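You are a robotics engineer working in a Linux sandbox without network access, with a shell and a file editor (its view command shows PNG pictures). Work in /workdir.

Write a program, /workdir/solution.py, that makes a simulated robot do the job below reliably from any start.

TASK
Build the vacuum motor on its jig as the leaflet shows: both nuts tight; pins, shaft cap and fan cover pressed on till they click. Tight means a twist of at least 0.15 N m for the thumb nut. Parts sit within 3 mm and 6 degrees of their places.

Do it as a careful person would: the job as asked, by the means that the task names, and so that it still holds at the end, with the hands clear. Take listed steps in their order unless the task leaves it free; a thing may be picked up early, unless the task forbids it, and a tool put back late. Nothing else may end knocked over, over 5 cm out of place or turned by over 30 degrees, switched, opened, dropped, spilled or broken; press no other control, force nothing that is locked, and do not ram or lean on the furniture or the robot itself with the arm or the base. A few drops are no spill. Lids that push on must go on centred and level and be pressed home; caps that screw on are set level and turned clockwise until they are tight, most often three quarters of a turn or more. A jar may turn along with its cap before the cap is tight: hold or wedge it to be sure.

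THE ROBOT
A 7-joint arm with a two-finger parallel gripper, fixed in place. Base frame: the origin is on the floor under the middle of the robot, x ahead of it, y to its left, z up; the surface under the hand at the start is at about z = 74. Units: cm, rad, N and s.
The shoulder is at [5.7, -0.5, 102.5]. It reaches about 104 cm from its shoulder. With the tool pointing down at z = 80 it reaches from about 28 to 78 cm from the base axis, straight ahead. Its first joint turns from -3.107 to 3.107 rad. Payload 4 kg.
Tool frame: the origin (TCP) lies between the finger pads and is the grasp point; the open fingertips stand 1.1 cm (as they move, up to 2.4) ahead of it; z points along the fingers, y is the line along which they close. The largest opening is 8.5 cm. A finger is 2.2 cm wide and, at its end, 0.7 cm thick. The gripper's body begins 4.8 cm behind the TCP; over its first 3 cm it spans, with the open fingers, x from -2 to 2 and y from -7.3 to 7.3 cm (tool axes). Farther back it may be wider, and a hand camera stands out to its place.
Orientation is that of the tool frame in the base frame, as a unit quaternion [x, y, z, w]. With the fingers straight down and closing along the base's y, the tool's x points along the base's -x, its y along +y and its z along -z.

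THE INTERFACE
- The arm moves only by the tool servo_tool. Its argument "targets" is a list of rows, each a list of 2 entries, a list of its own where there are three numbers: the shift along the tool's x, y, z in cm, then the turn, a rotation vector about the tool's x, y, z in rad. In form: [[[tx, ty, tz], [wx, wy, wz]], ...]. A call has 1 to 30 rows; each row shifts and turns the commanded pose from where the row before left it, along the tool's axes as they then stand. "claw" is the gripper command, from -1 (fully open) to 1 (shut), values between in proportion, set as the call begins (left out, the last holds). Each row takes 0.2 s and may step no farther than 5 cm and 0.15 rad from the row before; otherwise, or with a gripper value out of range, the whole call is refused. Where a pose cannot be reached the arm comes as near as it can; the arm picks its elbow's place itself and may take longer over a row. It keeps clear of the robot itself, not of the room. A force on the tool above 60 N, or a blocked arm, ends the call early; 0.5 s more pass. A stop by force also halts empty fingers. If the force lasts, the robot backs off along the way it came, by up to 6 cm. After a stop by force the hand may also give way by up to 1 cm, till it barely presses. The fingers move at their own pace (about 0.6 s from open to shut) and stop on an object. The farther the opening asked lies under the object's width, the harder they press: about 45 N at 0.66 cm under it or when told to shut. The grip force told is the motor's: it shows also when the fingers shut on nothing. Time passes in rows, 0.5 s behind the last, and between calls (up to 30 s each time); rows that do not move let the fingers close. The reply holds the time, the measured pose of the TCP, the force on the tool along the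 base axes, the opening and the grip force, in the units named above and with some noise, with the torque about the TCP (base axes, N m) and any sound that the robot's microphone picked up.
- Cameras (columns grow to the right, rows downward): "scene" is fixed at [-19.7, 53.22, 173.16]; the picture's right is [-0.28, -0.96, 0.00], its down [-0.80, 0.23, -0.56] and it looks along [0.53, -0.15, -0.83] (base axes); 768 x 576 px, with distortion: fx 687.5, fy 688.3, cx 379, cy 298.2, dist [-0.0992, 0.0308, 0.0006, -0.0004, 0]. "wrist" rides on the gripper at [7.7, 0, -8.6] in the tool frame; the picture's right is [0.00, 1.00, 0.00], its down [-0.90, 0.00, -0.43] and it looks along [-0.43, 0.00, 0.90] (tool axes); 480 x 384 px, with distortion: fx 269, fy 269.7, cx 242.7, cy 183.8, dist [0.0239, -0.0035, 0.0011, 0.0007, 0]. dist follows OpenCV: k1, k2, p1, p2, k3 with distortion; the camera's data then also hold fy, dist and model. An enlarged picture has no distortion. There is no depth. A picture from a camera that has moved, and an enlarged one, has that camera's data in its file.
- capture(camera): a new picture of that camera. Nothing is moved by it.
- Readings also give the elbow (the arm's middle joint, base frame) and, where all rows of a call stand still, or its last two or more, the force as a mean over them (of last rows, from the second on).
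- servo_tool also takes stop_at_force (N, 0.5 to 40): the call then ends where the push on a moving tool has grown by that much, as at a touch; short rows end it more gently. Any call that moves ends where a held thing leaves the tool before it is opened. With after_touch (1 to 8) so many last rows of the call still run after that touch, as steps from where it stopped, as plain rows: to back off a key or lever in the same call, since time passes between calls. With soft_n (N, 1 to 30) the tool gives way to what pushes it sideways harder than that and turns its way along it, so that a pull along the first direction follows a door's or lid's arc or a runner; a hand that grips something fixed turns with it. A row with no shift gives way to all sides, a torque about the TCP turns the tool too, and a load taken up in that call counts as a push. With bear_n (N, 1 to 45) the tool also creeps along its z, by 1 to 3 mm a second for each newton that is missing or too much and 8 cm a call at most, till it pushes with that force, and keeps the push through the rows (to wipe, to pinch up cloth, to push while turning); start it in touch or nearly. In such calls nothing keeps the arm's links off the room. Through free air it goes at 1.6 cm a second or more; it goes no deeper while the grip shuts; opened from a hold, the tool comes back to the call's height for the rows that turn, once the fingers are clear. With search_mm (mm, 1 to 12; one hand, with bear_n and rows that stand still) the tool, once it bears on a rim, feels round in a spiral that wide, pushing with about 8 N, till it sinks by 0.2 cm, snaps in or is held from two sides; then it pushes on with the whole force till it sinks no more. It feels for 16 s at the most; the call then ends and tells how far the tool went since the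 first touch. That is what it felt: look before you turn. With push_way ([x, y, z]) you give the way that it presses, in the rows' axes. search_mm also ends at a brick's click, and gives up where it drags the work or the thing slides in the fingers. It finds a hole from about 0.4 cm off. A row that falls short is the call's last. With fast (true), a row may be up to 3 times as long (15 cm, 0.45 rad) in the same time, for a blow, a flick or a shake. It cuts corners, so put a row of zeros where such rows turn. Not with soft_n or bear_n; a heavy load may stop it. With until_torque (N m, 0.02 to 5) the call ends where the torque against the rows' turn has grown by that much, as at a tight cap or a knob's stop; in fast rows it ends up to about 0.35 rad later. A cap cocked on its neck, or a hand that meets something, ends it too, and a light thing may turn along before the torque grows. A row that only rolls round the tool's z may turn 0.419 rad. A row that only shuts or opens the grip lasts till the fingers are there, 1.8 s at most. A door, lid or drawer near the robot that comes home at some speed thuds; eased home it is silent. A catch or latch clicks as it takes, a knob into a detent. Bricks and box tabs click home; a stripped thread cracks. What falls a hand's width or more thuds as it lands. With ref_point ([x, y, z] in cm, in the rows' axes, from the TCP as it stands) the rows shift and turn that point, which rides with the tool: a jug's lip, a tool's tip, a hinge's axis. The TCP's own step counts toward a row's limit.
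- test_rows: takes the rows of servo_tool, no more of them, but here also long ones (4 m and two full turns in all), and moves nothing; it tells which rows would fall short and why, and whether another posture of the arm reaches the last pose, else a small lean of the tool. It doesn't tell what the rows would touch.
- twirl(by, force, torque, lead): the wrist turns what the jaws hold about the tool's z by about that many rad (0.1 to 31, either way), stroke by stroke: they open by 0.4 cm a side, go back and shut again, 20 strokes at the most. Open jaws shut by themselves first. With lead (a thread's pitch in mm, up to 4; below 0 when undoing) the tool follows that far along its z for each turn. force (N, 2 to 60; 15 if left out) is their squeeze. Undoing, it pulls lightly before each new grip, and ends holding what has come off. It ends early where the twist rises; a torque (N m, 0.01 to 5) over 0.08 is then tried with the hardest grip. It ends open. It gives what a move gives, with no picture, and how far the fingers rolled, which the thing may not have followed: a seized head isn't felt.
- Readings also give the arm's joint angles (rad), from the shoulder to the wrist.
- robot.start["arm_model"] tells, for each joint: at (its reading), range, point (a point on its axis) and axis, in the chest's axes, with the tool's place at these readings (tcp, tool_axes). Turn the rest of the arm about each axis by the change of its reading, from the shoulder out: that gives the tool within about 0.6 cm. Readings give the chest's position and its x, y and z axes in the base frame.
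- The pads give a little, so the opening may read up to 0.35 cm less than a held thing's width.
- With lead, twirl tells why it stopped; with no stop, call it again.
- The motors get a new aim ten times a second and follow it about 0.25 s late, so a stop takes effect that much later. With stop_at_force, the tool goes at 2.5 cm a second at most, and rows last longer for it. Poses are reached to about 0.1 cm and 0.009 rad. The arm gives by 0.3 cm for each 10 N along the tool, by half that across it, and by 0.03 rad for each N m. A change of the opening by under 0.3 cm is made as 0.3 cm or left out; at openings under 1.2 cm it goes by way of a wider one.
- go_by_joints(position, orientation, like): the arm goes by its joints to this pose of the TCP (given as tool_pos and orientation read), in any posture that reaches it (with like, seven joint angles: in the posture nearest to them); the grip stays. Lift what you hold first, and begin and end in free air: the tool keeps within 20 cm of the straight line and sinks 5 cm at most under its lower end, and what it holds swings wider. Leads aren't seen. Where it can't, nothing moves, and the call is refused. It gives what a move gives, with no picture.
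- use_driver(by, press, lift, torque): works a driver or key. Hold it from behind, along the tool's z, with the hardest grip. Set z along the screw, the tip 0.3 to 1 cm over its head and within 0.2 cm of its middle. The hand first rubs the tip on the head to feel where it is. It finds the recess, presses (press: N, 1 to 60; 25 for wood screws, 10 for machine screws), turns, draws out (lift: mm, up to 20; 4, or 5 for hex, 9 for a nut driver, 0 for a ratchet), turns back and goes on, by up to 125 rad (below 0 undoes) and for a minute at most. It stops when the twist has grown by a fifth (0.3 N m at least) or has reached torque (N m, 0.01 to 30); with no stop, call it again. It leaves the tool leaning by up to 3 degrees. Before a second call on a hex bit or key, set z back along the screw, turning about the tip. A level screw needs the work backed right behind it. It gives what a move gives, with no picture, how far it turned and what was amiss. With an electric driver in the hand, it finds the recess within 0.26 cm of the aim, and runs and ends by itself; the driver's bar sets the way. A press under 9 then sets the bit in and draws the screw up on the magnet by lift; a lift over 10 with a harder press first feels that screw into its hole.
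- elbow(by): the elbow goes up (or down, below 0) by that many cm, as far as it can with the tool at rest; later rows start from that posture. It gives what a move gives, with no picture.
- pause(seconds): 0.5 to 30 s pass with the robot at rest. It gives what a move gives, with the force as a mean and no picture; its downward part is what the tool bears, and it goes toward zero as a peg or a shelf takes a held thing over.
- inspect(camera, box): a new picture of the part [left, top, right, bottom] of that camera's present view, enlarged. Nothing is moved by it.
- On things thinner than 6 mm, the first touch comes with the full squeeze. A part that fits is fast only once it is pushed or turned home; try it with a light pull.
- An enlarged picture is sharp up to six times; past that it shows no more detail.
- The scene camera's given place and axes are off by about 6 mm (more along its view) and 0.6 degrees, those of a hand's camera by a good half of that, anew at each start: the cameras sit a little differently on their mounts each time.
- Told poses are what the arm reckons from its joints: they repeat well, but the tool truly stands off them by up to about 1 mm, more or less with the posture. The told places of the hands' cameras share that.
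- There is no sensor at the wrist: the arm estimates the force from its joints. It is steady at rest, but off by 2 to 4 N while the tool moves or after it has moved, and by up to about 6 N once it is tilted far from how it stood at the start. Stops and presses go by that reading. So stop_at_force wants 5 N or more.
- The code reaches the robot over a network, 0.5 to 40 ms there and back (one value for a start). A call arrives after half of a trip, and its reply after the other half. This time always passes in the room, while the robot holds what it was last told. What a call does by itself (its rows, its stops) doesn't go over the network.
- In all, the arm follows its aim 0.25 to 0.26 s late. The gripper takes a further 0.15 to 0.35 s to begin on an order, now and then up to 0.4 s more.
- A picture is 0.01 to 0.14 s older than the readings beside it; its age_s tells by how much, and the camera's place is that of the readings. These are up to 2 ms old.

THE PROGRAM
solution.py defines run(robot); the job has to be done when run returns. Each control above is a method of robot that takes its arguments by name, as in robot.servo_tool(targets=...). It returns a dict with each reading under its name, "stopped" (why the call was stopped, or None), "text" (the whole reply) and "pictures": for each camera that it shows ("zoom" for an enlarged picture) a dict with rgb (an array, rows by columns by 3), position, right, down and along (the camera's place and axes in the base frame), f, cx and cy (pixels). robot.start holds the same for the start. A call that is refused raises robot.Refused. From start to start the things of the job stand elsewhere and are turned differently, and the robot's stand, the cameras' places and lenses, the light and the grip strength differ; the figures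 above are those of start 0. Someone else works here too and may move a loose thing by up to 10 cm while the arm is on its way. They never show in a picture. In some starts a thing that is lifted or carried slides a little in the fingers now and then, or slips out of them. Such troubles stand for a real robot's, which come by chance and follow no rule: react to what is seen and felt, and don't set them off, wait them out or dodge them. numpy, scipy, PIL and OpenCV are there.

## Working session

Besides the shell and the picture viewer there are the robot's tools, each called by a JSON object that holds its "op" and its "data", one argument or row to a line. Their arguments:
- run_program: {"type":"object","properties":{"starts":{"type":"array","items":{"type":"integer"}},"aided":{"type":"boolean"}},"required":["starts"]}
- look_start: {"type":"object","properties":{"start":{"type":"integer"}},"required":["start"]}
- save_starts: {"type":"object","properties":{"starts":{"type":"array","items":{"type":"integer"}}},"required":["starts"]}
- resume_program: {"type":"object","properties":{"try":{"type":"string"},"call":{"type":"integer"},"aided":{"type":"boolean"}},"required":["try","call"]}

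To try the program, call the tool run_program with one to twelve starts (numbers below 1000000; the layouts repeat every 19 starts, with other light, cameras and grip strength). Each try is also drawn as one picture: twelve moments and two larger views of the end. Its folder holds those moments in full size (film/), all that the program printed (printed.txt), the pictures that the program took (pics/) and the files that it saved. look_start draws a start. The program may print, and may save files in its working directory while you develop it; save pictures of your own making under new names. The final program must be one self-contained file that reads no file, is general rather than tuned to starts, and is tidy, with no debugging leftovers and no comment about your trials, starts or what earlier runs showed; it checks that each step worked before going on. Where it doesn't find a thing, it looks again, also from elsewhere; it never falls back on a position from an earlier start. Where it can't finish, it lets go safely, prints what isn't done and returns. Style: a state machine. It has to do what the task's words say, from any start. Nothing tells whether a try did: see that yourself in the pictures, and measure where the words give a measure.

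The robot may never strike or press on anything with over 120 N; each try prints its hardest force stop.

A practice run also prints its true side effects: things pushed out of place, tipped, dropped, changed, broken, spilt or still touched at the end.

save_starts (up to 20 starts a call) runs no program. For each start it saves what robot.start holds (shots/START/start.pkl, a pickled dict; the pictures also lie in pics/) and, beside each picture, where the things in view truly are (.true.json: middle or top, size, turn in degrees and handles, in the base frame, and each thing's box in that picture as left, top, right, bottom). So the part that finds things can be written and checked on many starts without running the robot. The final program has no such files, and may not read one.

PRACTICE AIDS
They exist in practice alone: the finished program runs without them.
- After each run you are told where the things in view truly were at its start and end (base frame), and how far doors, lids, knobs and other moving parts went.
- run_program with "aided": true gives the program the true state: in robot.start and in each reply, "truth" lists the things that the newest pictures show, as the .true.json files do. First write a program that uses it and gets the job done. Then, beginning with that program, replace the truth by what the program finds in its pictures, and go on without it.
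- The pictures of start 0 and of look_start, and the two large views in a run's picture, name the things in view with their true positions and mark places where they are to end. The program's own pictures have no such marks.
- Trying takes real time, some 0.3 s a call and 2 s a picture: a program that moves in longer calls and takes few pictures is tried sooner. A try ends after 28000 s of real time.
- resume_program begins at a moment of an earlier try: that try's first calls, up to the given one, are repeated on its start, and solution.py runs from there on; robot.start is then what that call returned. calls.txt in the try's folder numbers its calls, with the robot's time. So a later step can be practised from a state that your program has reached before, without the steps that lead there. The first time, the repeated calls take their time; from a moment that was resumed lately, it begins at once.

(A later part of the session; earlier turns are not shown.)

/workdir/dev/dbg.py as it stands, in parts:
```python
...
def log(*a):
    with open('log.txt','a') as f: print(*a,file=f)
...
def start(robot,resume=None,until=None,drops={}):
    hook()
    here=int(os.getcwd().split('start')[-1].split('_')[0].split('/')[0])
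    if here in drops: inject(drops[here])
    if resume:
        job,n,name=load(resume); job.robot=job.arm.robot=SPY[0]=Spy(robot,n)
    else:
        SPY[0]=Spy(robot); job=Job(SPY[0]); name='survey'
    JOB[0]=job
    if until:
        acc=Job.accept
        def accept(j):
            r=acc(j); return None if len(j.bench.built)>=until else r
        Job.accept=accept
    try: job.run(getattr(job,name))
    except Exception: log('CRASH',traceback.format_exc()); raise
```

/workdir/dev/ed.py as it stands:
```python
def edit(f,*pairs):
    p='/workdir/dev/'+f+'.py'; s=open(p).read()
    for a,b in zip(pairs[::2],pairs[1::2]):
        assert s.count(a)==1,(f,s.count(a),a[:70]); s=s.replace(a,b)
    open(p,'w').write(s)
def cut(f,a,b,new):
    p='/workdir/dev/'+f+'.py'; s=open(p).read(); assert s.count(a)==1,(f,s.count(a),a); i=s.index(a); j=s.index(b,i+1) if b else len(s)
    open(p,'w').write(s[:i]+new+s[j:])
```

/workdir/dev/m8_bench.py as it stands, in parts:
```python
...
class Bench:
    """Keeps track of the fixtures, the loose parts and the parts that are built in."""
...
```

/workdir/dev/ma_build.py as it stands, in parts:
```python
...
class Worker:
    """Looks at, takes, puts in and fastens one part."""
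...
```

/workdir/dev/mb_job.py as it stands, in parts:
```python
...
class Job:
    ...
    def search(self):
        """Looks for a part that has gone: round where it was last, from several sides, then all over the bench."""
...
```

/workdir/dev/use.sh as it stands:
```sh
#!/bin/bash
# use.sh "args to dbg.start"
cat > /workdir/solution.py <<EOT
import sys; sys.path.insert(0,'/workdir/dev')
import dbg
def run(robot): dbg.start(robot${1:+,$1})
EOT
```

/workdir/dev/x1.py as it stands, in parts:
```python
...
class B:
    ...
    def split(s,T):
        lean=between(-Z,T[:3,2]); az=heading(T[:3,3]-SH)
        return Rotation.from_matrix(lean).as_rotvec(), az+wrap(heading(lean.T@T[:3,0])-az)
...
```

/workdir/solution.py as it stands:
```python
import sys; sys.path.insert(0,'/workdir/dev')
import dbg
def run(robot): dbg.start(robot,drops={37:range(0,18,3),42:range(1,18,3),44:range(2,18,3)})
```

```bash
cd /workdir/dev; cat > _e.py <<'EOF'
from ed import *
edit('dbg','''    here=int(os.getcwd().split('start')[-1].split('_')[0].split('/')[0])
''','''    import re; m=re.search(r'start(\\d+)',os.getcwd()); here=int(m.group(1)) if m else -1; log('CWD',os.getcwd())
    for k in drops if not m else ():
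        try: os.close(os.open('/tmp/claim_%d'%k,os.O_CREAT|os.O_EXCL)); here=k; break
        except OSError: pass
''')
EOF
./py _e.py; rm -f /tmp/claim_*
free -m; df -h /workdir | tail -1
```

```text
               total        used        free      shared  buff/cache   available
Mem:            3984         362        3636          13         219        3621
Swap:              0           0           0
/dev/vda        252G  4.2G   77G   6% /
```

{"op": "run_program", "data": {
  "starts": [37,42,44,55,59,45]
}}

```text
start 37: the simulator could not run this start; take another

start 42: the program ran to its end; ended at 1996 s after 926 calls; force stops 1, the hardest at 118 N; side effects: none; picture: runs/039_start42/film.png
truly, at the start (base frame, cm): end frame middle [38.2, 24.1, 79.8], turned 42.0 degrees; wound stator middle [27.8, 36.6, 76.3], turned -23.0 degrees; wound rotor middle [82.3, -6.7, 76.0], turned -74.0 degrees; fan bracket middle [37.6, 55.9, 75.5], turned -96.0 degrees; shaft spacer middle [48.0, 12.3, 74.5], turned -172.0 degrees; fan impeller middle [49.7, 41.7, 75.0], turned -11.0 degrees; flanged collar middle [81.1, 8.8, 74.5], turned 94.0 degrees; inlet seal middle [66.4, 31.6, 74.5], turned 65.0 degrees; motor bearing middle [52.2, 15.4, 74.4], turned -6.0 degrees; brush holder middle [48.0, 19.9, 74.7], turned 45.0 degrees; motor bearing middle [71.3, 0.1, 74.4], turned -139.0 degrees; brush holder middle [68.9, 18.9, 74.7], turned -22.0 degrees; shaft cap middle [63.6, 2.6, 74.7], turned -165.0 degrees; fan cover middle [97.6, 19.8, 76.7], turned 71.0 degrees; lock pin middle [65.8, -1.3, 74.6], turned -62.0 degrees; lock pin middle [54.2, 40.0, 75.6], turned -12.0 degrees
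truly, at the end (base frame, cm): end frame middle [56.9, 24.4, 81.2], turned -44.0 degrees; wound stator middle [56.9, 24.4, 82.1], turned -45.0 degrees; fan bracket middle [56.9, 24.3, 85.1], turned -44.0 degrees; fan impeller middle [56.9, 24.4, 88.8], turned -32.0 degrees; inlet seal middle [66.4, 31.6, 74.5], turned 65.0 degrees; motor bearing middle [56.9, 24.4, 76.8], turned -129.0 degrees; brush holder middle [53.9, 27.4, 78.5], turned 136.0 degrees; shaft cap middle [56.9, 24.4, 89.9], turned -86.0 degrees; fan cover middle [104.1, 24.6, 76.7], turned 73.0 degrees; lock pin middle [53.6, 27.7, 79.4], turned 179.0 degrees; leaflet middle [75.9, 47.7, 87.3], turned -45.0 degrees

start 44: the program ran to its end; ended at 1175 s after 510 calls; force stops 0; side effects: none; picture: runs/039_start44/film.png
truly, at the start (base frame, cm): end frame middle [29.5, 28.7, 79.8], turned -82.0 degrees; wound stator middle [21.8, 43.7, 76.3], turned 46.0 degrees; wound rotor middle [78.1, -6.7, 76.0], turned 58.0 degrees; fan bracket middle [28.3, 59.2, 75.5], turned -54.0 degrees; shaft spacer middle [69.0, 14.1, 74.5], turned -78.0 degrees; fan impeller middle [40.5, 42.8, 75.0], turned -50.0 degrees; flanged collar middle [64.0, -1.7, 74.5], turned 62.0 degrees; inlet seal middle [56.7, 33.0, 74.5], turned 150.0 degrees; motor bearing middle [58.3, -5.6, 74.4], turned -5.0 degrees; brush holder middle [44.2, 17.8, 74.7], turned 125.0 degrees; motor bearing middle [37.5, 17.9, 74.4], turned 29.0 degrees; brush holder middle [67.3, 24.6, 74.7], turned 60.0 degrees; shaft cap middle [47.0, 4.0, 74.7], turned -14.0 degrees; fan cover middle [89.0, 14.7, 76.7], turned -141.0 degrees; lock pin middle [78.7, -13.7, 74.6], turned 19.0 degrees; lock pin middle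 [71.3, -8.4, 74.6], turned -167.0 degrees
truly, at the end (base frame, cm): end frame middle [30.7, 38.4, 79.8], turned 79.0 degrees; wound stator middle [38.6, 36.2, 77.7], turned -42.0 degrees; wound rotor middle [78.1, -6.7, 76.0], turned 58.0 degrees; fan bracket middle [28.3, 59.2, 75.5], turned -54.0 degrees; shaft spacer middle [69.0, 14.1, 74.5], turned -78.0 degrees; fan impeller middle [40.9, 43.2, 75.0], turned -47.0 degrees; flanged collar middle [64.0, -1.7, 74.5], turned 62.0 degrees; inlet seal middle [56.7, 33.0, 74.5], turned 150.0 degrees; motor bearing middle [46.5, 27.7, 75.8], turned 81.0 degrees; brush holder middle [44.2, 17.8, 74.7], turned 125.0 degrees; motor bearing middle [30.7, 38.4, 75.4], turned 4.0 degrees; brush holder middle [67.3, 24.6, 74.7], turned 60.0 degrees; shaft cap middle [47.0, 4.0, 74.7], turned -14.0 degrees; fan cover middle [89.0, 14.7, 76.7], turned -141.0 degrees; lock pin middle [78.7, -13.7, 74.6], turned 19.0 degrees; lock pin middle [71.3, -8.4, 74.6], turned -167.0 degrees

start 55: the program ran to its end; ended at 2003 s after 918 calls; force stops 2, the hardest at 75 N; side effects: none; picture: runs/039_start55/film.png
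truly, at the start (base frame, cm): end frame middle [21.6, 41.0, 79.8], turned -34.0 degrees; wound stator middle [8.5, 53.2, 76.3], turned 43.0 degrees; wound rotor middle [60.9, 33.2, 76.0], turned -79.0 degrees; fan bracket middle [30.3, 69.3, 75.5], turned 108.0 degrees; shaft spacer middle [27.3, 33.4, 74.5], turned 45.0 degrees; fan impeller middle [39.7, 52.4, 75.0], turned 146.0 degrees; flanged collar middle [43.4, 13.4, 74.5], turned -30.0 degrees; inlet seal middle [71.0, -7.2, 74.5], turned 30.0 degrees; motor bearing middle [63.3, 2.7, 74.4], turned 82.0 degrees; brush holder middle [39.5, 23.8, 74.7], turned -166.0 degrees; motor bearing middle [49.7, 48.0, 74.4], turned 139.0 degrees; brush holder middle [49.7, 23.5, 74.7], turned -160.0 degrees; shaft cap middle [55.3, 6.6, 74.7], turned -12.0 degrees; fan cover middle [82.1, 21.5, 76.7], turned 36.0 degrees; lock pin middle [66.8, 30.2, 74.6], turned -25.0 degrees; lock pin middle [32.3, 35.7, 74.6], turned -111.0 degrees
truly, at the end (base frame, cm): end frame middle [46.3, 35.0, 81.2], turned 135.0 degrees; wound stator middle [46.3, 35.0, 82.1], turned -44.0 degrees; wound rotor middle [46.4, 35.1, 82.9], turned -156.0 degrees; fan bracket middle [46.3, 35.0, 85.1], turned 135.0 degrees; fan impeller middle [46.4, 35.1, 88.7], turned 131.0 degrees; flanged collar middle [46.4, 35.0, 88.3], turned -5.0 degrees; inlet seal middle [46.3, 35.0, 90.3], turned 93.0 degrees; brush holder middle [43.3, 38.0, 78.5], turned 135.0 degrees; motor bearing middle [46.4, 35.1, 76.8], turned -42.0 degrees; brush holder middle [49.4, 32.1, 78.5], turned -45.0 degrees; shaft cap middle [46.4, 35.1, 89.9], turned -60.0 degrees; fan cover middle [46.3, 35.0, 88.2], turned 67.0 degrees; lock pin middle [49.7, 31.7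, 79.4], turned -133.0 degrees; leaflet middle [69.1, 58.8, 87.3], turned -52.0 degrees

start 59: the program ran to its end; ended at 1868 s after 841 calls; force stops 1, the hardest at 86 N; side effects: none; picture: runs/039_start59/film.png
truly, at the start (base frame, cm): end frame middle [38.2, 25.4, 79.8], turned 121.0 degrees; wound stator middle [23.1, 38.2, 76.3], turned 134.0 degrees; wound rotor middle [73.0, -10.8, 76.0], turned 175.0 degrees; fan bracket middle [44.0, 57.2, 75.5], turned -154.0 degrees; shaft spacer middle [61.6, -3.8, 74.5], turned 125.0 degrees; fan impeller middle [49.8, 38.0, 75.0], turned -168.0 degrees; flanged collar middle [69.7, 1.3, 74.5], turned 13.0 degrees; inlet seal middle [74.2, 21.6, 74.5], turned -61.0 degrees; motor bearing middle [48.0, 16.0, 74.4], turned 5.0 degrees; brush holder middle [54.5, 6.9, 74.7], turned -153.0 degrees; motor bearing middle [79.4, 12.5, 74.4], turned -53.0 degrees; brush holder middle [66.3, 27.3, 74.7], turned 140.0 degrees; shaft cap middle [59.7, 11.6, 74.7], turned 128.0 degrees; fan cover middle [93.3, 7.1, 76.7], turned 93.0 degrees; lock pin middle [58.8, -6.6, 74.6], turned 169.0 degrees; lock pin middle [68.9, 5.5, 74.6], turned -55.0 degrees
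truly, at the end (base frame, cm): end frame middle [56.9, 24.4, 81.2], turned -44.0 degrees; wound stator middle [56.9, 24.3, 82.1], turned 136.0 degrees; fan bracket middle [56.9, 24.3, 85.1], turned 136.0 degrees; fan impeller middle [56.9, 24.4, 88.8], turned 177.0 degrees; flanged collar middle [56.9, 24.4, 88.4], turned 32.0 degrees; inlet seal middle [56.9, 24.4, 90.3], turned -60.0 degrees; brush holder middle [59.9, 21.5, 78.5], turned -44.0 degrees; shaft cap middle [56.9, 24.4, 89.9], turned 114.0 degrees; fan cover middle [56.9, 24.3, 88.2], turned 123.0 degrees; lock pin middle [60.3, 21.1, 79.4], turned -149.0 degrees; leaflet middle [77.5, 42.4, 87.3], turned -47.0 degrees

start 45: the program ran to its end; ended at 848 s after 488 calls; force stops 0; side effects: none; picture: runs/039_start45/film.png
truly, at the start (base frame, cm): end frame middle [40.7, 26.3, 79.8], turned -47.0 degrees; wound stator middle [26.5, 36.6, 76.3], turned -81.0 degrees; wound rotor middle [56.8, 3.5, 76.0], turned -47.0 degrees; fan bracket middle [43.3, 57.0, 75.5], turned 91.0 degrees; shaft spacer middle [45.4, 15.6, 74.5], turned -107.0 degrees; fan impeller middle [54.5, 36.1, 75.0], turned 154.0 degrees; flanged collar middle [88.2, -10.7, 74.5], turned 7.0 degrees; inlet seal middle [60.7, 1.0, 74.5], turned 92.0 degrees; motor bearing middle [35.4, 19.2, 74.4], turned -27.0 degrees; brush holder middle [72.5, 28.5, 74.7], turned 49.0 degrees; motor bearing middle [77.5, -12.6, 74.4], turned 158.0 degrees; brush holder middle [46.7, 11.6, 74.7], turned -99.0 degrees; shaft cap middle [70.6, 21.1, 74.7], turned 142.0 degrees; fan cover middle [104.8, 12.7, 76.7], turned -119.0 degrees; lock pin middle [66.2, 33.2, 74.6], turned 177.0 degrees; lock pin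 middle [69.8, 13.1, 74.6], turned -156.0 degrees
truly, at the end (base frame, cm): end frame middle [60.5, 20.9, 81.2], turned -45.0 degrees; wound stator middle [60.5, 20.9, 82.1], turned -45.0 degrees; wound rotor middle [77.9, 1.3, 81.3], turned -59.0 degrees; fan bracket middle [43.3, 57.0, 75.5], turned 91.0 degrees; shaft spacer middle [45.4, 15.6, 74.5], turned -107.0 degrees; fan impeller middle [54.5, 36.1, 75.0], turned 154.0 degrees; flanged collar middle [88.2, -10.7, 74.5], turned 7.0 degrees; inlet seal middle [60.7, 1.0, 74.5], turned 93.0 degrees; motor bearing middle [60.5, 20.9, 76.8], turned 47.0 degrees; brush holder middle [72.5, 28.5, 74.7], turned 49.0 degrees; motor bearing middle [77.5, -12.6, 74.4], turned 158.0 degrees; brush holder middle [46.7, 11.6, 74.7], turned -99.0 degrees; shaft cap middle [42.0, 40.6, 74.7], turned 141.0 degrees; fan cover middle [104.8, 12.7, 76.7], turned -119.0 degrees; lock pin middle [66.2, 33.2, 74.6], turned 177.0 degrees; lock pin middle [69.8, 13.1, 74.6], turned -156.0 degrees
```

```bash
cd /workdir; python dev/sm.py 039 | cut -c1-230 | head -150
```

```text
== 039_start37 done 9 t 1042.9
missing [] way ['spacer'] 
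#57 spacer -> mat cost 1.26 w 1.70 tilts 0 0 [59.1 34.2 74.5] [36. 45. 74.1] cpu 1.4
#86 INJECTED drop of end frame at [51.61, 29.17, 82.28]
#86 end frame: the end frame left the fingers
#88 search end frame] end frame 
HUNT f0095_014 end frame 2.0 borne 0.70 [43.903 31.049 74.878] yaw -167.0 tilt 7.2 cpu 14
#192 rotor -> mat cost 4.80 w 0.80 tilts 0 0 [48.6 5. 76. ] [28.8 46.6 76. ] cpu 7.8
#203 rotor: the fingers did not get the rotor
#205 rotor -> mat cost 5.43 w 0.80 tilts 0 0 [48.6 4.9 76.1] [18.5 55.1 76. ] cpu 9.4
#216 INJECTED drop of rotor at [51.06, 10.22, 85.88]
#216 rotor: the rotor left the fingers
#218 search rotor] rotor 
HUNT f0225_068 rotor 2.0 borne 0.51 [46.193 -0.215 76.149] yaw -39.1 tilt 91.4 cpu 8
#276 brush holder -> mat cost 3.22 w 1.40 tilts 0 0 [64.2 31.8 74.7] [27.5 49.5 74.1] cpu 9.2
#349 lock pin -> mat cost 6.41 w 1.17 tilts 0 0 [66.9 26.6 74.6] [29.6 48.8 74.6] cpu 78.4
#361 servo 3 t 689.1 [30.1, 49.81, 89.72] F [1.0, 2.2, 1.2] o 2.4 q {'heard': 'thud'}
#362 INJECTED drop of lock pin at [30.09, 49.8, 89.71]
#362 first lock pin: the lock pin left the fingers
#364 search first lock pin] lock pin 
HUNT f0440_173 lock pin 2.0 borne 0.82 [24.606 50.691 74.597] yaw -65.9 tilt 89.2 cpu 4
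#546 servo 3 t 999.4 [54.28, 21.42, 94.69] F [1.1, 0.5, 1.7] o 3.69 q {'heard': 'thud'}
#547 INJECTED drop of bearing at [54.28, 21.41, 94.7]
#547 upper bearing: the bearing left the fingers
#566 upper bearing: the bearing sits askew
#572 upper bearing: there is no way to move the bearing
== 039_start42 done 16 t 1996.5
missing [] way ['brush holder'] 
#57 brush holder -> mat cost 2.07 w 1.40 tilts 0 0 [47.9 19.9 74.7] [22.6 51.5 74. ] cpu 3.4
#372 lock pin -> mat cost 2.29 w 1.17 tilts 15 15 [70.2 9. 76.9] [37.5 42. 74. ] cpu 11.9
#385 INJECTED drop of lock pin at [70.58, 8.96, 83.09]
#385 second lock pin: the lock pin left the fingers
#387 search second lock pin] lock pin 
HUNT f0394_159 lock pin 2.0 borne 0.60 [70.275 8.987 79.751] yaw 1.9 tilt 177.7 cpu 4
#532 servo 3 t 983.8 [59.39, 26.94, 95.6] F [1.1, -0.7, 1.5] o 3.35 q {'heard': 'thud'}
#533 INJECTED drop of thumb nut at [59.37, 26.86, 95.6]
#533 first thumb nut: the thumb nut left the fingers
#539 search first thumb nut] thumb nut 
HUNT f0549_231 thumb nut 2.0 borne 0.69 [65.963 20.022 74.602] yaw -51.5 tilt 63.9 cpu 6
#548 thumb nut -> mat cost 7.70 w 2.14 tilts 49 49 [66.3 19.3 75. ] [39.7 49.8 74.6] cpu 10.4
HUNT f0577_240 thumb nut 2.0 borne 0.65 [39.743 49.847 74.619] yaw -150.2 tilt 68.4 cpu 4
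#576 thumb nut -> mat cost 1.17 w 2.14 tilts 20 45 [39. 49.6 74.9] [34.5 46.5 74. ] cpu 0.4
#616 servo 2 t 1201.5 [59.27, 26.87, 89.14] F [-0.3, 0.2, 0.6] o 3.24 q {'out of reach, approached as far as the arm can': 'row 5 (row 5: joint 7 at its end (1 is at the shoulder); short by 0.0 cm and 0.122 rad)'}
#617 servo 2 t 1202.2 [59.27, 26.85, 89.18] F [-0.2, 0.3, 0.7] o 3.24 q {'out of reach, approached as far as the arm can': 'row 1 (row 1: joint 7 at its end (1 is at the shoulder); short by 0.0 cm and 0.122 rad)'}
#618 servo 2 t 1203.0 [59.28, 26.84, 89.18] F [-0.2, 0.3, 0.7] o 3.24 q {'out of reach, approached as far as the arm can': 'row 1 (row 1: joint 7 at its end (1 is at the shoulder); short by 0.0 cm and 0.122 rad)'}
#619 twirl 0 t 1213.0 [55.26, 29.34, 88.05] F [0.1, 0.7, 3.3] o 0.0 q [1.0, 1.2, 1.4, 1.1, -1.1, 1.7, 0.1] the force on the tool passed its limit at 118 N (the readings are from after the stop); the commanded pose is now the measu
#628 first thumb nut: the thumb nut isn't home
#684 servo 2 t 1487.0 [54.4, 21.98, 89.21] F [0.6, -0.1, 1.4] o 3.24 q {'out of reach, approached as far as the arm can': 'row 5 (row 5: joint 7 at its end (1 is at the shoulder); short by 0.0 cm and 0.07 rad)'}
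#685 servo 1 t 1487.8 [54.39, 21.97, 89.23] F [0.4, 0.2, 1.8] o 3.24 q {'out of reach, approached as far as the arm can': 'row 1 (row 1: joint 6, 7 at its end (1 is at the shoulder); short by 0.1 cm and 0.122 rad)'}
#686 servo 1 t 1488.6 [54.26, 21.84, 89.19] F [0.6, -0.4, 1.7] o 3.28 q {'out of reach, approached as far as the arm can': 'row 1 (row 1: joint 6, 7 at its end (1 is at the shoulder); short by 0.1 cm and 0.122 rad)'}
#688 servo 2 t 1560.9 [54.38, 21.88, 89.05] F [0.4, -0.4, 2.1] o 3.24 q {'out of reach, approached as far as the arm can': 'row 4 (row 4: joint 6, 7 at its end (1 is at the shoulder); short by 0.0 cm and 0.122 rad)'}
#689 servo 1 t 1561.6 [54.37, 21.89, 89.05] F [0.4, -0.7, 2.1] o 3.24 q {'out of reach, approached as far as the arm can': 'row 1 (row 1: joint 6, 7 at its end (1 is at the shoulder); short by 0.0 cm and 0.122 rad)'}
#690 servo 1 t 1562.3 [54.37, 21.89, 89.05] F [0.5, -0.8, 2.1] o 3.24 q {'out of reach, approached as far as the arm can': 'row 1 (row 1: joint 6, 7 at its end (1 is at the shoulder); short by 0.0 cm and 0.122 rad)'}
#740 servo 3 t 1709.0 [51.64, 38.5, 95.43] F [1.2, 1.0, 1.1] o 4.76 q {'heard': 'thud'}
#741 INJECTED drop of impeller at [51.68, 38.41, 95.41]
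#741 impeller: the impeller left the fingers
#743 search impeller] impeller 
HUNT f0750_300 impeller 2.0 borne 0.81 [50.029 41.76 74.047] yaw 105.1 tilt 0.6 cpu 3
#874 fan cover -> mat cost 3.26 w 4.34 tilts 45 45 [97.6 19.8 76.7] [21. 54. 74.] cpu 1.0
#885 INJECTED drop of fan cover at [96.43, 19.52, 82.56]
#885 fan cover: the fan cover left the fingers
#887 search fan cover] fan cover 
HUNT f0894_364 fan cover 2.0 borne 0.23 [95.105 18.901 76.111] yaw 20.1 tilt 21.4 cpu 4
#893 fan cover -> mat cost 3.36 w 4.34 tilts 45 45 [97.3 19.7 76.7] [21. 54. 74.] cpu 1.0
#898 fan cover: the fan cover doesn't show under the fingers
#903 search fan cover] fan cover 
HUNT f0911_369 fan cover 2.0 borne 0.71 [104.235 24.599 73.94 ] yaw 137.5 tilt 0.4 cpu 4
#910 fan cover -> mat cost 6.13 w 4.34 tilts 75 75 [104.2 24.6 76.7] [24. 60. 74.] cpu 1.1
#922 fan cover: the arm finds no way there
#922 fan cover: the arm finds no way there
#922 fan cover: the arm finds no way there
#922 fan cover: the arm finds no way there
#922 fan cover: the arm finds no way there
#922 fan cover: the arm finds no way there
#926 Not done: fan cover, inlet seal
== 039_start44 done 2 t 1175.2
missing [] way [] 
#121 search lower bearing] bearing 
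HUNT f0133_031 bearing 9.0 borne 0.60 [38.889 36.697 75.176] yaw 75.9 tilt 72.3 cpu 9
HUNT f0137_033 bearing 2.0 borne 0.00 [0. 0. 0.] yaw 0.0 tilt 0.0 cpu 0
#136 search lower bearing] bearing 
HUNT f0147_034 bearing 9.0 borne 0.00 [0. 0. 0.] yaw 0.0 tilt 0.0 cpu 0
#181 lower bearing: the bearing doesn't show anywhere
#247 servo 3 t 471.1 [39.39, 35.06, 94.32] F [1.4, 2.7, 2.5] o 6.97 q {'heard': 'thud'}
#248 INJECTED drop of stator at [39.33, 35.05, 94.24]
#248 stator: the stator left the fingers
#250 search stator] stator 
HUNT f0259_054 stator 9.0 borne 0.55 [43.591 28.25 80.954] yaw -42.9 tilt 80.7 cpu 136
HUNT f0264_056 stator 2.0 borne 0.44 [37.434 22.776 79.821] yaw 134.2 tilt 94.0 cpu 11
#263 search stator] stator 
HUNT f0274_057 stator 9.0 borne 0.54 [43.637 28.221 80.994] yaw -42.9 tilt 80.3 cpu 123
#308 stator: the stator doesn't show anywhere
#311 search stator] stator 
HUNT f0320_058 stator 9.0 borne 0.57 [43.425 28.225 80.205] yaw -44.9 tilt 80.5 cpu 109
HUNT f0325_060 stator 2.0 borne 0.38 [39.911 22.567 78.625] yaw 135.2 tilt 73.3 cpu 7
#324 search stator] stator 
HUNT f0335_061 stator 9.0 borne 0.56 [43.098 28.87 81.551] yaw -44.7 tilt 80.6 cpu 104
#363 stator: the stator doesn't show anywhere
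#366 search stator] stator 
HUNT f0376_062 stator 9.0 borne 0.56 [43.08 29.356 83.354] yaw -44.6 tilt 80.4 cpu 119
HUNT f0380_064 stator 2.0 borne 0.37 [43.49 27.617 81.507] yaw -45.9 tilt 85.7 cpu 9
#379 search stator] stator 
HUNT f0391_065 stator 9.0 borne 0.56 [43.08 28.877 81.562] yaw -44.8 tilt 80.6 cpu 121
#425 stator: the stator doesn't show anywhere
#428 search stator] stator 
HUNT f0438_066 stator 9.0 borne 0.56 [43.415 28.237 80.219] yaw -45.1 tilt 80.6 cpu 117
HUNT f0442_068 stator 2.0 borne 0.39 [44.54 26.164 78.999] yaw -54.6 tilt 85.8 cpu 9
#441 search stator] stator 
HUNT f0453_069 stator 9.0 borne 0.54 [43.586 28.243 80.93 ] yaw -43.2 tilt 80.7 cpu 118
#487 stator: the stator doesn't show anywhere
#490 search stator] stator 
HUNT f0499_070 stator 9.0 borne 0.54 [45.882 29.723 84.47 ] yaw 137.7 tilt 79.5 cpu 119
HUNT f0504_072 stator 2.0 borne 0.47 [46.75 29.532 87.001] yaw 147.5 tilt 83.8 cpu 9
#503 stator: there is no way to move the stator
#507 stator: there is no way to move the stator
#510 Not done: stator, rotor, first brush holder, second brush holder, first lock pin, second lock pin, fan bra
== 039_start45 done 3 t 847.6
missing [] way ['shaft cap'] 
#176 rotor -> mat cost 4.63 w 0.80 tilts 0 0 [56.8 3.5 76. ] [33.7 48.1 76. ] cpu 8.1
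#227 rotor: the rotor left the fingers
#229 search rotor] rotor 
HUNT f0238_078 rotor 9.0 borne 0.09 [70.151 13.473 74.16 ] yaw -97.4 tilt 31.9 cpu 26
#269 rotor: the rotor doesn't show anywhere
#272 search rotor] rotor 
HUNT f0281_079 rotor 9.0 borne 0.00 [0. 0. 0.] yaw 0.0 tilt 0.0 cpu 26
#309 rotor: the rotor doesn't show anywhere
#312 search rotor] rotor 
HUNT f0321_080 rotor 9.0 borne 0.00 [0. 0. 0.] yaw 0.0 tilt 0.0 cpu 28
#355 rotor: the rotor doesn't show anywhere
#358 search rotor] rotor 
HUNT f0367_081 rotor 9.0 borne 0.10 [70.223 14.03 74.009] yaw -98.0 tilt 35.0 cpu 26
#398 rotor: the rotor doesn't show anywhere
#401 search rotor] rotor 
HUNT f0410_082 rotor 9.0 borne 0.00 [0. 0. 0.] yaw 0.0 tilt 0.0 cpu 21
#438 rotor: the rotor doesn't show anywhere
#441 search rotor] rotor 
HUNT f0450_083 rotor 9.0 borne 0.00 [0. 0. 0.] yaw 0.0 tilt 0.0 cpu 20
#484 rotor: the rotor doesn't show anywhere
#488 Not done: rotor, first brush holder, second brush holder, first lock pin, second lock pin, fan bracket, up
== 039_start55 done 18 t 2002.9
missing [] way [] 
#204 brush holder -> mat cost 3.23 w 5.80 tilts 15 15 [49.7 23.5 74.7] [21.3 54.4 74. ] cpu 9.1
#348 search second lock pin] lock pin 
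HUNT f0357_146 lock pin 2.0 borne 0.73 [74.864 32.049 74.741] yaw 135.7 tilt 89.3 cpu 7
#363 servo 1 t 713.2 [71.94, 32.01, 77.1] F [-0.5, 0.3, -1.1] o 0.0 q [0.6, 1.0, 0.0, 1.3, 0.5, 0.5, -1.0] stopped in row 1: the force on the tool passed its limit at 60 N (the readings are from after the stop); the commanded pose
#364 second lock pin: the fingers did not get the lock pin
#368 search second lock pin] lock pin 
HUNT f0377_156 lock pin 2.0 borne 0.70 [79.1 30.507 74.495] yaw 17.0 tilt 88.9 cpu 6
#376 lock pin -> mat cost 7.75 w 1.17 tilts 15 15 [79.1 31.8 74.5] [21.7 53.6 74.5] cpu 57.6
#551 servo 2 t 1102.1 [48.77, 37.49, 89.23] F [-2.2, 0.5, 1.0] o 3.26 q {'out of reach, approached as far as the arm can': 'row 6 (row 6: joint 7 at its end (1 is at the shoulder); short by 0.0 cm and 0.122 rad)'}
```

```bash
cd /workdir; python dev/sm.py 039 | cut -c1-260 | tail -n +150 | grep -v "^#[0-9]* servo [0-9] t.*joint.* 7 at its end" | head -40; grep -n -E "^#(61[0-9]|62[0-2]) |TEXT" runs/039_start42/log.txt | sed -n '/#610/,/#622/p' | cut -c1-420 | head -30
```

```text
#554 twirl 0 t 1113.5 [46.43, 38.54, 88.81] F [-2.3, 0.5, -0.8] o 0.22 q [1.3, 1.1, 1.5, 1.3, -1.1, 1.6, 0.1] the force on the tool passed its limit at 75 N (the readings are from after the stop); the commanded pose is now the measured one {'fingers rolled': 0
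#563 first thumb nut: the thumb nut isn't home
#567+ go_by_ }
#568 servo 1 t 1146.7 [39.42, 10.36, 105.46] F [-1.6, 0.4, -0.9] o 3.55 q {'out of reach, approached as far as the arm can': 'row 5 (row 5: joint 6 at its end (1 is at the shoulder); short by 1.5 cm and 0.105 rad)'}
#916 The motor is built.
== 039_start59 done 18 t 1868.3
missing [] way ['lock pin'] 
#42 lock pin -> mat cost 8.00 w 2.60 tilts 0 0 [68.9 5.4 74.6] [36.8 43.1 74.6] cpu 73.1
#210 brush holder -> mat cost 2.74 w 5.80 tilts 0 0 [66.2 27.3 74.7] [29.6 49.8 74. ] cpu 7.6
#302 lock pin -> mat cost 2.25 w 1.17 tilts 15 15 [70.3 9. 76.9] [31.5 48. 74. ] cpu 13.3
#547 twirl 0 t 1176.1 [55.39, 29.49, 88.04] F [-0.5, 1.7, 2.7] o 2.88 q [1.0, 1.2, 1.4, 1.1, -1.1, 1.7, 0.1] the force on the tool passed its limit at 86 N (the readings are from after the stop); the commanded pose is now the measured one {'fingers rolled': 0.
#558 first thumb nut: the thumb nut isn't home
#840 The motor is built.
939:#610 servo 3 {'stop_at_force': 15} t 1131.4 [59.43, 26.87, 91.1] F [1.3, -1.3, 2.0] o 2.15 q   
940:#611 servo 7 {'stop_at_force': 10} t 1133.3 [59.41, 26.86, 89.67] F [1.0, -1.4, 5.8] o 2.15 q   
943:#612 servo 1 {'claw': 0.29} t 1134.3 [59.42, 26.88, 89.43] F [1.0, -0.7, 2.5] o 3.04 q   
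944:#613 servo 3 {'stop_at_force': 12} t 1135.4 [59.4, 26.86, 90.37] F [0.2, -0.6, -0.1] o 3.04 q   
945:#614 servo 4 {'stop_at_force': 12} t 1136.8 [59.39, 26.87, 89.32] F [1.0, -1.2, 2.2] o 3.04 q   
946:#615 twirl 0 {'by': 31.0, 'lead': 0.8, 'torque': 0.25} t 1199.4 [59.34, 26.83, 89.11] F [2.0, -0.3, 0.4] o 3.24 q   {'fingers rolled': 15.882, 'strokes': 6}
947:   TEXT wrist_force: [2.0, -0.3, 0.4] / mean force: [1.95, -0.28, 0.35] / wrist_torque: [0.1, 0.41, -0.01] / grip_force: 0.1 / fingers rolled: 15.882 / strokes: 6
948:#616 servo 24 {'stop_at_force': 12} t 1201.5 [59.27, 26.87, 89.14] F [-0.3, 0.2, 0.6] o 3.24 q   {'out of reach, approached as far as the arm can': 'row 5 (row 5: joint 7 at its end (1 is at the shoulder); short by 0.0 cm and 0.122 rad)'}
949:#617 servo 20 {'stop_at_force': 12} t 1202.2 [59.27, 26.85, 89.18] F [-0.2, 0.3, 0.7] o 3.24 q   {'out of reach, approached as far as the arm can': 'row 1 (row 1: joint 7 at its end (1 is at the shoulder); short by 0.0 cm and 0.122 rad)'}
950:#618 servo 20 {'stop_at_force': 12} t 1203.0 [59.28, 26.84, 89.18] F [-0.2, 0.3, 0.7] o 3.24 q   {'out of reach, approached as far as the arm can': 'row 1 (row 1: joint 7 at its end (1 is at the shoulder); short by 0.0 cm and 0.122 rad)'}
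951:#619 twirl 0 {'by': 31.0, 'lead': 0.8, 'torque': 0.25} t 1213.0 [55.26, 29.34, 88.05] F [0.1, 0.7, 3.3] o 0.0 q [1.0, 1.2, 1.4, 1.1, -1.1, 1.7, 0.1] the force on the tool passed its limit at 118 N (the readings are from after the stop); the commanded pose is now the measured one {'fingers rolled': 0.0, 'strokes': 0}
952:   TEXT wrist_force: [0.1, 0.7, 3.3] / wrist_torque: [0.07, 0.03, -0.01] / grip_force: 31.2 / stops so far: 1, the hardest at 118 N / stopped: the force on the tool passed its limit at 118 N (the readings are from after the stop); the commanded pose is now the measured one / fingers rolled: 0.0 / strokes: 0
953:#620 servo 3  t 1214.0 [55.35, 29.23, 92.46] F [0.4, -0.2, 0.3] o 0.0 q [1.0, 1.1, 1.5, 1.1, -1.1, 1.8, 0.0] stopped in row 2: the held thing left the tool; the commanded pose is now the measured one {'stopped in row 2': 'the held thing left the tool; the commanded pose is now the measured one'}
955:#621 servo 2  t 1215.4 [55.36, 29.24, 95.53] F [0.2, -1.6, 1.2] o 0.0 q   
956:#622 go_by 0 {'like': [1.05, 1.12, 0.98, 0.98, -0.38, 1.85, -0.7]} t 1218.2 [47.2, 23.11, 91.57] F [1.6, 1.0, 2.0] o 0.0 q [1.0, 1.1, 1.0, 1.0, -0.3, 1.8, -0.7]  
```

```bash
cd /workdir; grep -E "^(SURVEY|STATE|FIT|PLAN|CHECK|FOUND|SAY|INSERTED|HUNT)" runs/039_start44/log.txt | sed -E 's/ +/ /g' | cut -c1-200 | head -64
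```

```text
STATE survey #0 [end frame] None 
FOUND [('fan bracket', [28.3, 59.2, 75.5], np.float64(1.0)), ('impeller', [40.5, 42.8, 75.1], np.float64(1.0)), ('fan cover', [89.0, 14.7, 76.7], np.float64(1.0)), ('end frame', [29.5, 28.7, 79.8], np
SURVEY jig [46.311 27.948 73.987] yaw 135.1 tilt 0.1 err [-0.07 0.39 0.027 -0.005 -0.002 0.003] missing [] way [] leaf [53.413 48.144 73.979] yaw -46.1 tilt 60.0 cpu 84.5
STATE choose #56 [end frame] None 
STATE locate #56 [end frame] end frame 
FIT f0058_001 recognise end frame step [-0.047 -0.018 0.011 -0. -0. -0. ] borne 0.70 [29.46 28.72 74.039] yaw 98.2 tilt 0.0
STATE plan #58 [end frame] end frame 
PLAN end frame -> end frame cost 0.42 w 2.08 tilts 0 0 [29.5 28.7 79.8] [46.3 27.9 75.5] cpu 0.1
STATE grasp #58 [end frame] end frame 
FIT f0061_002 take end frame step [ 0.023 -0.013 0.002 -0. 0. -0.001] borne 0.65 [29.483 28.707 74.041] yaw 98.2 tilt 0.0
FIT f0065_003 trace end frame step [-0.029 0.057 0. 0. 0. -0.017] borne 0.54 [29.405 28.758 74.041] yaw 97.2 tilt 0.0
FIT f0065_004 trace end frame step [ 0.012 0.032 -0. 0. -0. -0.002] borne 0.52 [29.469 28.715 74.035] yaw 98.3 tilt 0.1
FIT f0065_005 trace end frame step [ 0.012 0.032 -0. 0.003 -0. -0.002] borne 0.50 [29.456 28.713 74.035] yaw 98.1 tilt 0.2
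STATE carry #66 [end frame] end frame 
FIT f0068_006 look_in_hand end frame step [ 0.017 -0.005 0.001 0.001 0.007 0.001] borne 0.47 [46.245 27.986 78.518] yaw -44.9 tilt 0.3
FIT f0068_007 look_in_hand end frame step [-0.045 0.002 0.085 -0.002 0.049 0.006] borne 0.58 [46.266 27.978 78.265] yaw -45.1 tilt 2.7
FIT f0069_008 sight work step [-0.006 -0.012 -0.003 -0. -0. 0.001] borne 0.87 [ 0.03 -0.071 -0.003] yaw 0.1 tilt 0.0
STATE insert #69 [end frame] end frame 
INSERTED h 0.04 aside 0.05 tilt 0.014
STATE release #72 [end frame] end frame 
STATE check #74 [end frame] end frame 
FIT f0078_009 sight work step [ 0.01 -0.028 0.003 -0. -0. -0.001] borne 0.85 [-0.022 0.025 0.003] yaw -0.1 tilt 0.0
FIT f0078_010 examine end frame step [ 0.024 0.033 -0.073 -0. -0.001 0.007] borne 0.68 [46.349 27.95 75.417] yaw -44.6 tilt 0.1
FIT f0078_011 examine end frame step [ 0.022 0.032 -0.666 -0.001 -0. 0.006] borne 0.68 [46.344 27.947 75.423] yaw -44.6 tilt 0.1
FIT f0078_012 examine end frame step [ 0.015 0.03 -1.244 0. -0.003 0.007] borne 0.67 [46.35 27.95 75.445] yaw -44.6 tilt 0.2
CHECK end frame h -0.07 aside 0.04 tilt 0.001 accept
STATE accept #78 [end frame] end frame 
SAY end frame: done
STATE choose #78 [lower bearing] end frame 
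STATE locate #78 [lower bearing] bearing 
FIT f0080_013 recognise bearing step [-0.076 0.011 0.003 -0. -0. -0. ] borne 0.82 [37.485 17.976 73.99 ] yaw -0.0 tilt 0.0
STATE plan #80 [lower bearing] bearing 
PLAN bearing -> lower bearing cost 2.41 w 2.47 tilts 45 45 [37.5 18. 74.4] [46.3 28. 76.4] cpu 14.7
STATE grasp #80 [lower bearing] bearing 
FIT f0083_014 take bearing step [-0.041 0.048 0.003 0. 0. 0. ] borne 0.86 [37.444 18.024 73.993] yaw 0.0 tilt 0.0
FIT f0087_015 trace bearing step [0.001 0.073 0.007 0. 0. 0. ] borne 0.64 [37.409 18.087 74. ] yaw 0.0 tilt 0.0
FIT f0087_016 trace bearing step [-0.024 -0.02 -0. -0. -0. -0. ] borne 0.63 [37.426 18.024 74.016] yaw 0.0 tilt 0.0
FIT f0087_017 trace bearing step [-0.024 -0.02 -0. -0. -0. -0. ] borne 0.63 [37.426 18.024 74.016] yaw 0.0 tilt 0.0
STATE carry #88 [lower bearing] bearing 
FIT f0092_018 look_in_hand bearing step [-0.001 0. 0. 0. 0. -0. ] borne 0.77 [46.32 28.018 79.097] yaw 30.2 tilt 0.2
FIT f0092_019 look_in_hand bearing step [ 0.294 0. 0.201 -0.001 0.237 0.01 ] borne 0.81 [46.565 27.756 78.872] yaw 30.2 tilt 13.6
FIT f0093_020 sight work step [ 0.009 -0.035 -0.031 -0. -0. -0.002] borne 0.68 [-0.055 0.07 -0.031] yaw -0.1 tilt 0.0
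STATE insert #93 [lower bearing] bearing 
INSERTED h 0.60 aside 0.05 tilt 0.004
STATE release #96 [lower bearing] bearing 
STATE check #98 [lower bearing] bearing 
FIT f0105_021 sight work step [ 0.006 -0.037 -0.057 0. -0. -0.003] borne 0.70 [-0.064 0.08 -0.057] yaw -0.1 tilt 0.0
FIT f0105_022 examine bearing step [-0.026 0.008 0.291 -0.039 -0.042 -0. ] borne 0.80 [46.335 27.933 76.622] yaw 30.3 tilt 3.3
FIT f0105_023 examine bearing step [-0.025 0.007 -0.401 -0.041 -0.043 -0. ] borne 0.81 [46.336 27.931 76.63 ] yaw 30.3 tilt 3.4
CHECK lower bearing h 0.30 aside 0.01 tilt 0.059 press
STATE press #105 [lower bearing] bearing 
STATE check #115 [lower bearing] bearing 
FIT f0122_024 sight work step [-0.018 -0.005 -0.001 -0. 0. -0.002] borne 0.02 [-0.071 0.082 -0.001] yaw -0.1 tilt 0.0
FIT f0122_025 examine bearing step [-0.003 -0.016 -0.122 0.002 -0. 0. ] borne 0.02 [46.342 27.925 76.265] yaw 30.3 tilt 0.1
FIT f0122_026 examine bearing step [-0.087 0.09 -0.103 -0.004 -0.004 -0. ] borne 0.01 [46.258 28.029 76.984] yaw 30.3 tilt 0.3
FIT f0122_027 examine bearing step [-0.594 2.629 -0.08 -0.038 -0.003 0. ] borne 0.07 [45.752 30.554 76.307] yaw 30.3 tilt 2.2
FIT f0122_028 examine bearing step [-0.001 0.005 -0.002 -0.002 0. -0. ] borne 0.07 [45.751 30.559 76.305] yaw 30.3 tilt 2.2
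FIT f0122_029 examine bearing step [-0.198 1.455 0.885 -0.02 -0.036 -0. ] borne 0.04 [46.161 29.388 77.972] yaw 30.3 tilt 2.4
FIT f0122_030 examine bearing step [ 0.028 0.057 0.123 -0.002 -0.001 -0. ] borne 0.06 [46.189 29.443 78.095] yaw 30.3 tilt 2.5
STATE search #122 [lower bearing] bearing 
FOUND [] missing ['bearing'] cpu 0.2
FOUND [] missing ['bearing', 'brush holder', 'thumb nut'] cpu 2.4
FOUND [('brush holder', [44.3, 17.8, 74.7], np.float64(1.0)), ('thumb nut', [58.3, 23.1, 74.8], np.float64(1.0))] missing ['bearing'] cpu 2.2
HUNT f0133_031 bearing 9.0 borne 0.60 [38.889 36.697 75.176] yaw 75.9 tilt 72.3 cpu 9
```

```bash
cd /workdir; awk '/^STATE press #105/{p=1} /^STATE search #122/{exit} p' runs/039_start44/log.txt | grep -v ^FIT | sed -E 's/ +/ /g' | cut -c1-260 | head -30; ls runs/039_start44 runs/039_start44/film | head -30
```

```text
STATE press #105 [lower bearing] bearing 
#106 servo 1 {'claw': 0.69} t 206.0 [39.56, 34.85, 83.74] F [3.3, -0.9, 2.4] o 1.27 q 
#107 servo 21 t 211.1 [46.28, 28.01, 84.65] F [0.0, 3.0, 3.4] o 1.27 q 
#108 servo 2 {'stop_at_force': 10} t 213.1 [46.22, 27.94, 81.28] F [0.2, 3.6, 2.3] o 1.27 q 
#109 servo 3 {'stop_at_force': 10} t 214.2 [46.33, 27.9, 80.64] F [-0.1, 3.5, 3.7] o 1.27 q 
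#110 servo 6 {'stop_at_force': 8} t 216.0 [46.44, 27.92, 79.7] F [-0.4, 2.6, 3.8] o 1.27 q [0.3, 0.8, -0.5, 1.7, 0.5, 0.8, -0.2] stopped in row 6: the force on the tool changed by as much as was asked; the commanded pose now lies on the row's line, as far alon
#111 servo 4 t 217.3 [46.43, 27.93, 79.69] F [0.0, 1.6, 8.5] o 1.27 q 
#112 servo 4 t 218.6 [46.43, 27.93, 79.69] F [-1.3, 0.6, 14.3] o 1.27 q 
#113 servo 3 t 219.8 [46.47, 27.93, 80.26] F [0.3, 2.6, 0.9] o 1.27 q 
#114 servo 1 {'claw': 0.55} t 220.7 [46.41, 27.95, 80.28] F [-2.0, 3.0, 1.1] o 1.8 q 
#115 servo 2 t 221.6 [46.43, 27.91, 84.34] F [-1.1, 1.1, 0.9] o 1.8 q 
STATE check #115 [lower bearing] bearing 
#116 servo 3 t 223.2 [46.42, 27.93, 88.62] F [0.6, 2.2, -0.5] o 1.8 q 
#117 go_by 0 {'like': [1.06, 0.66, 0.0, 1.59, 0.54, 1.1, -2.15]} t 229.7 [40.87, 33.44, 88.57] F [2.4, 1.5, 2.3] o 1.8 q [1.1, 0.7, 0.0, 1.6, 0.5, 1.1, -2.1] 
#118 servo 2 t 230.6 [40.85, 33.49, 85.61] F [1.9, 1.6, 0.5] o 1.83 q 
#120 servo 30 t 237.5 [50.36, 19.27, 91.43] F [-3.5, 3.0, 0.5] o 1.83 q 
#121 servo 3 t 238.6 [50.34, 19.2, 83.39] F [-1.9, 0.8, 0.4] o 1.83 q 
runs/039_start44:
calls.txt
film
film.png
fits
log.txt
pics
printed.txt
solution.py
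states

runs/039_start44/film:
00_0s.png
01_23s.png
02_66s.png
03_140s.png
04_189s.png
05_244s.png
06_311s.png
07_398s.png
08_520s.png
09_776s.png
10_971s.png
11_1175s.png
```

View /workdir/runs/039_start44/film.png

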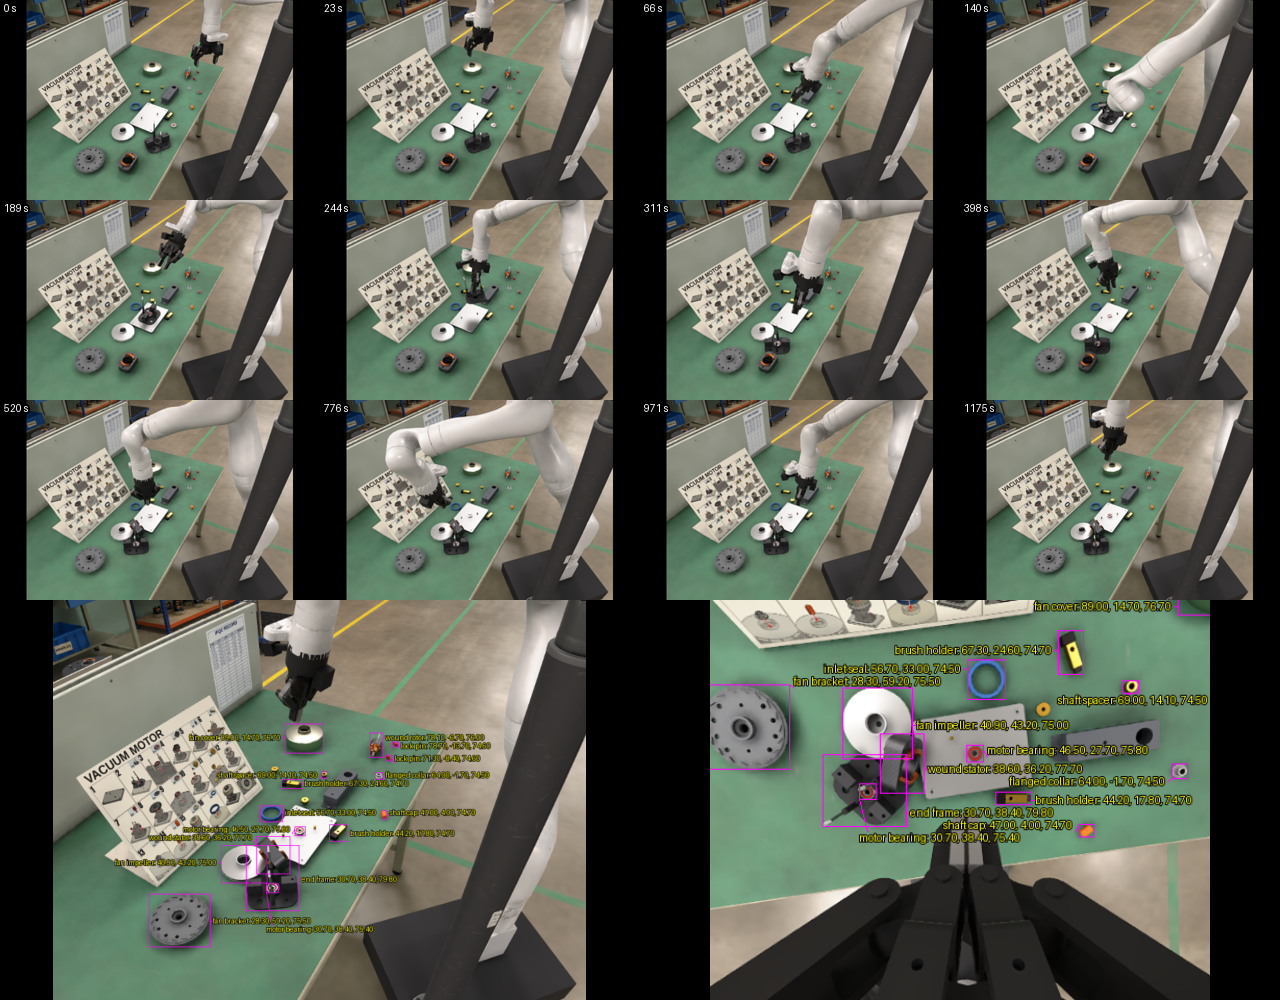

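```bash
cd /workdir; python -c "
import cv2,numpy as np
a=cv2.imread('runs/039_start44/film/05_244s.png'); print(a.shape); h,w=a.shape[:2]
cv2.imwrite('/tmp/v/a.png',cv2.resize(a[int(h*.1):int(h*.7),int(w*.25):int(w*.7)],None,fx=2,fy=2))"; grep -n "opening + 0.6" -B12 -A3 dev/old_ma.py | head -40; sed -n '/^STATE plan #910/,$p' runs/039_start42/log.txt | sed -E 's/ +/ /g' | cut -c1-200 | head -40
```

```text
(400, 640, 3)
```

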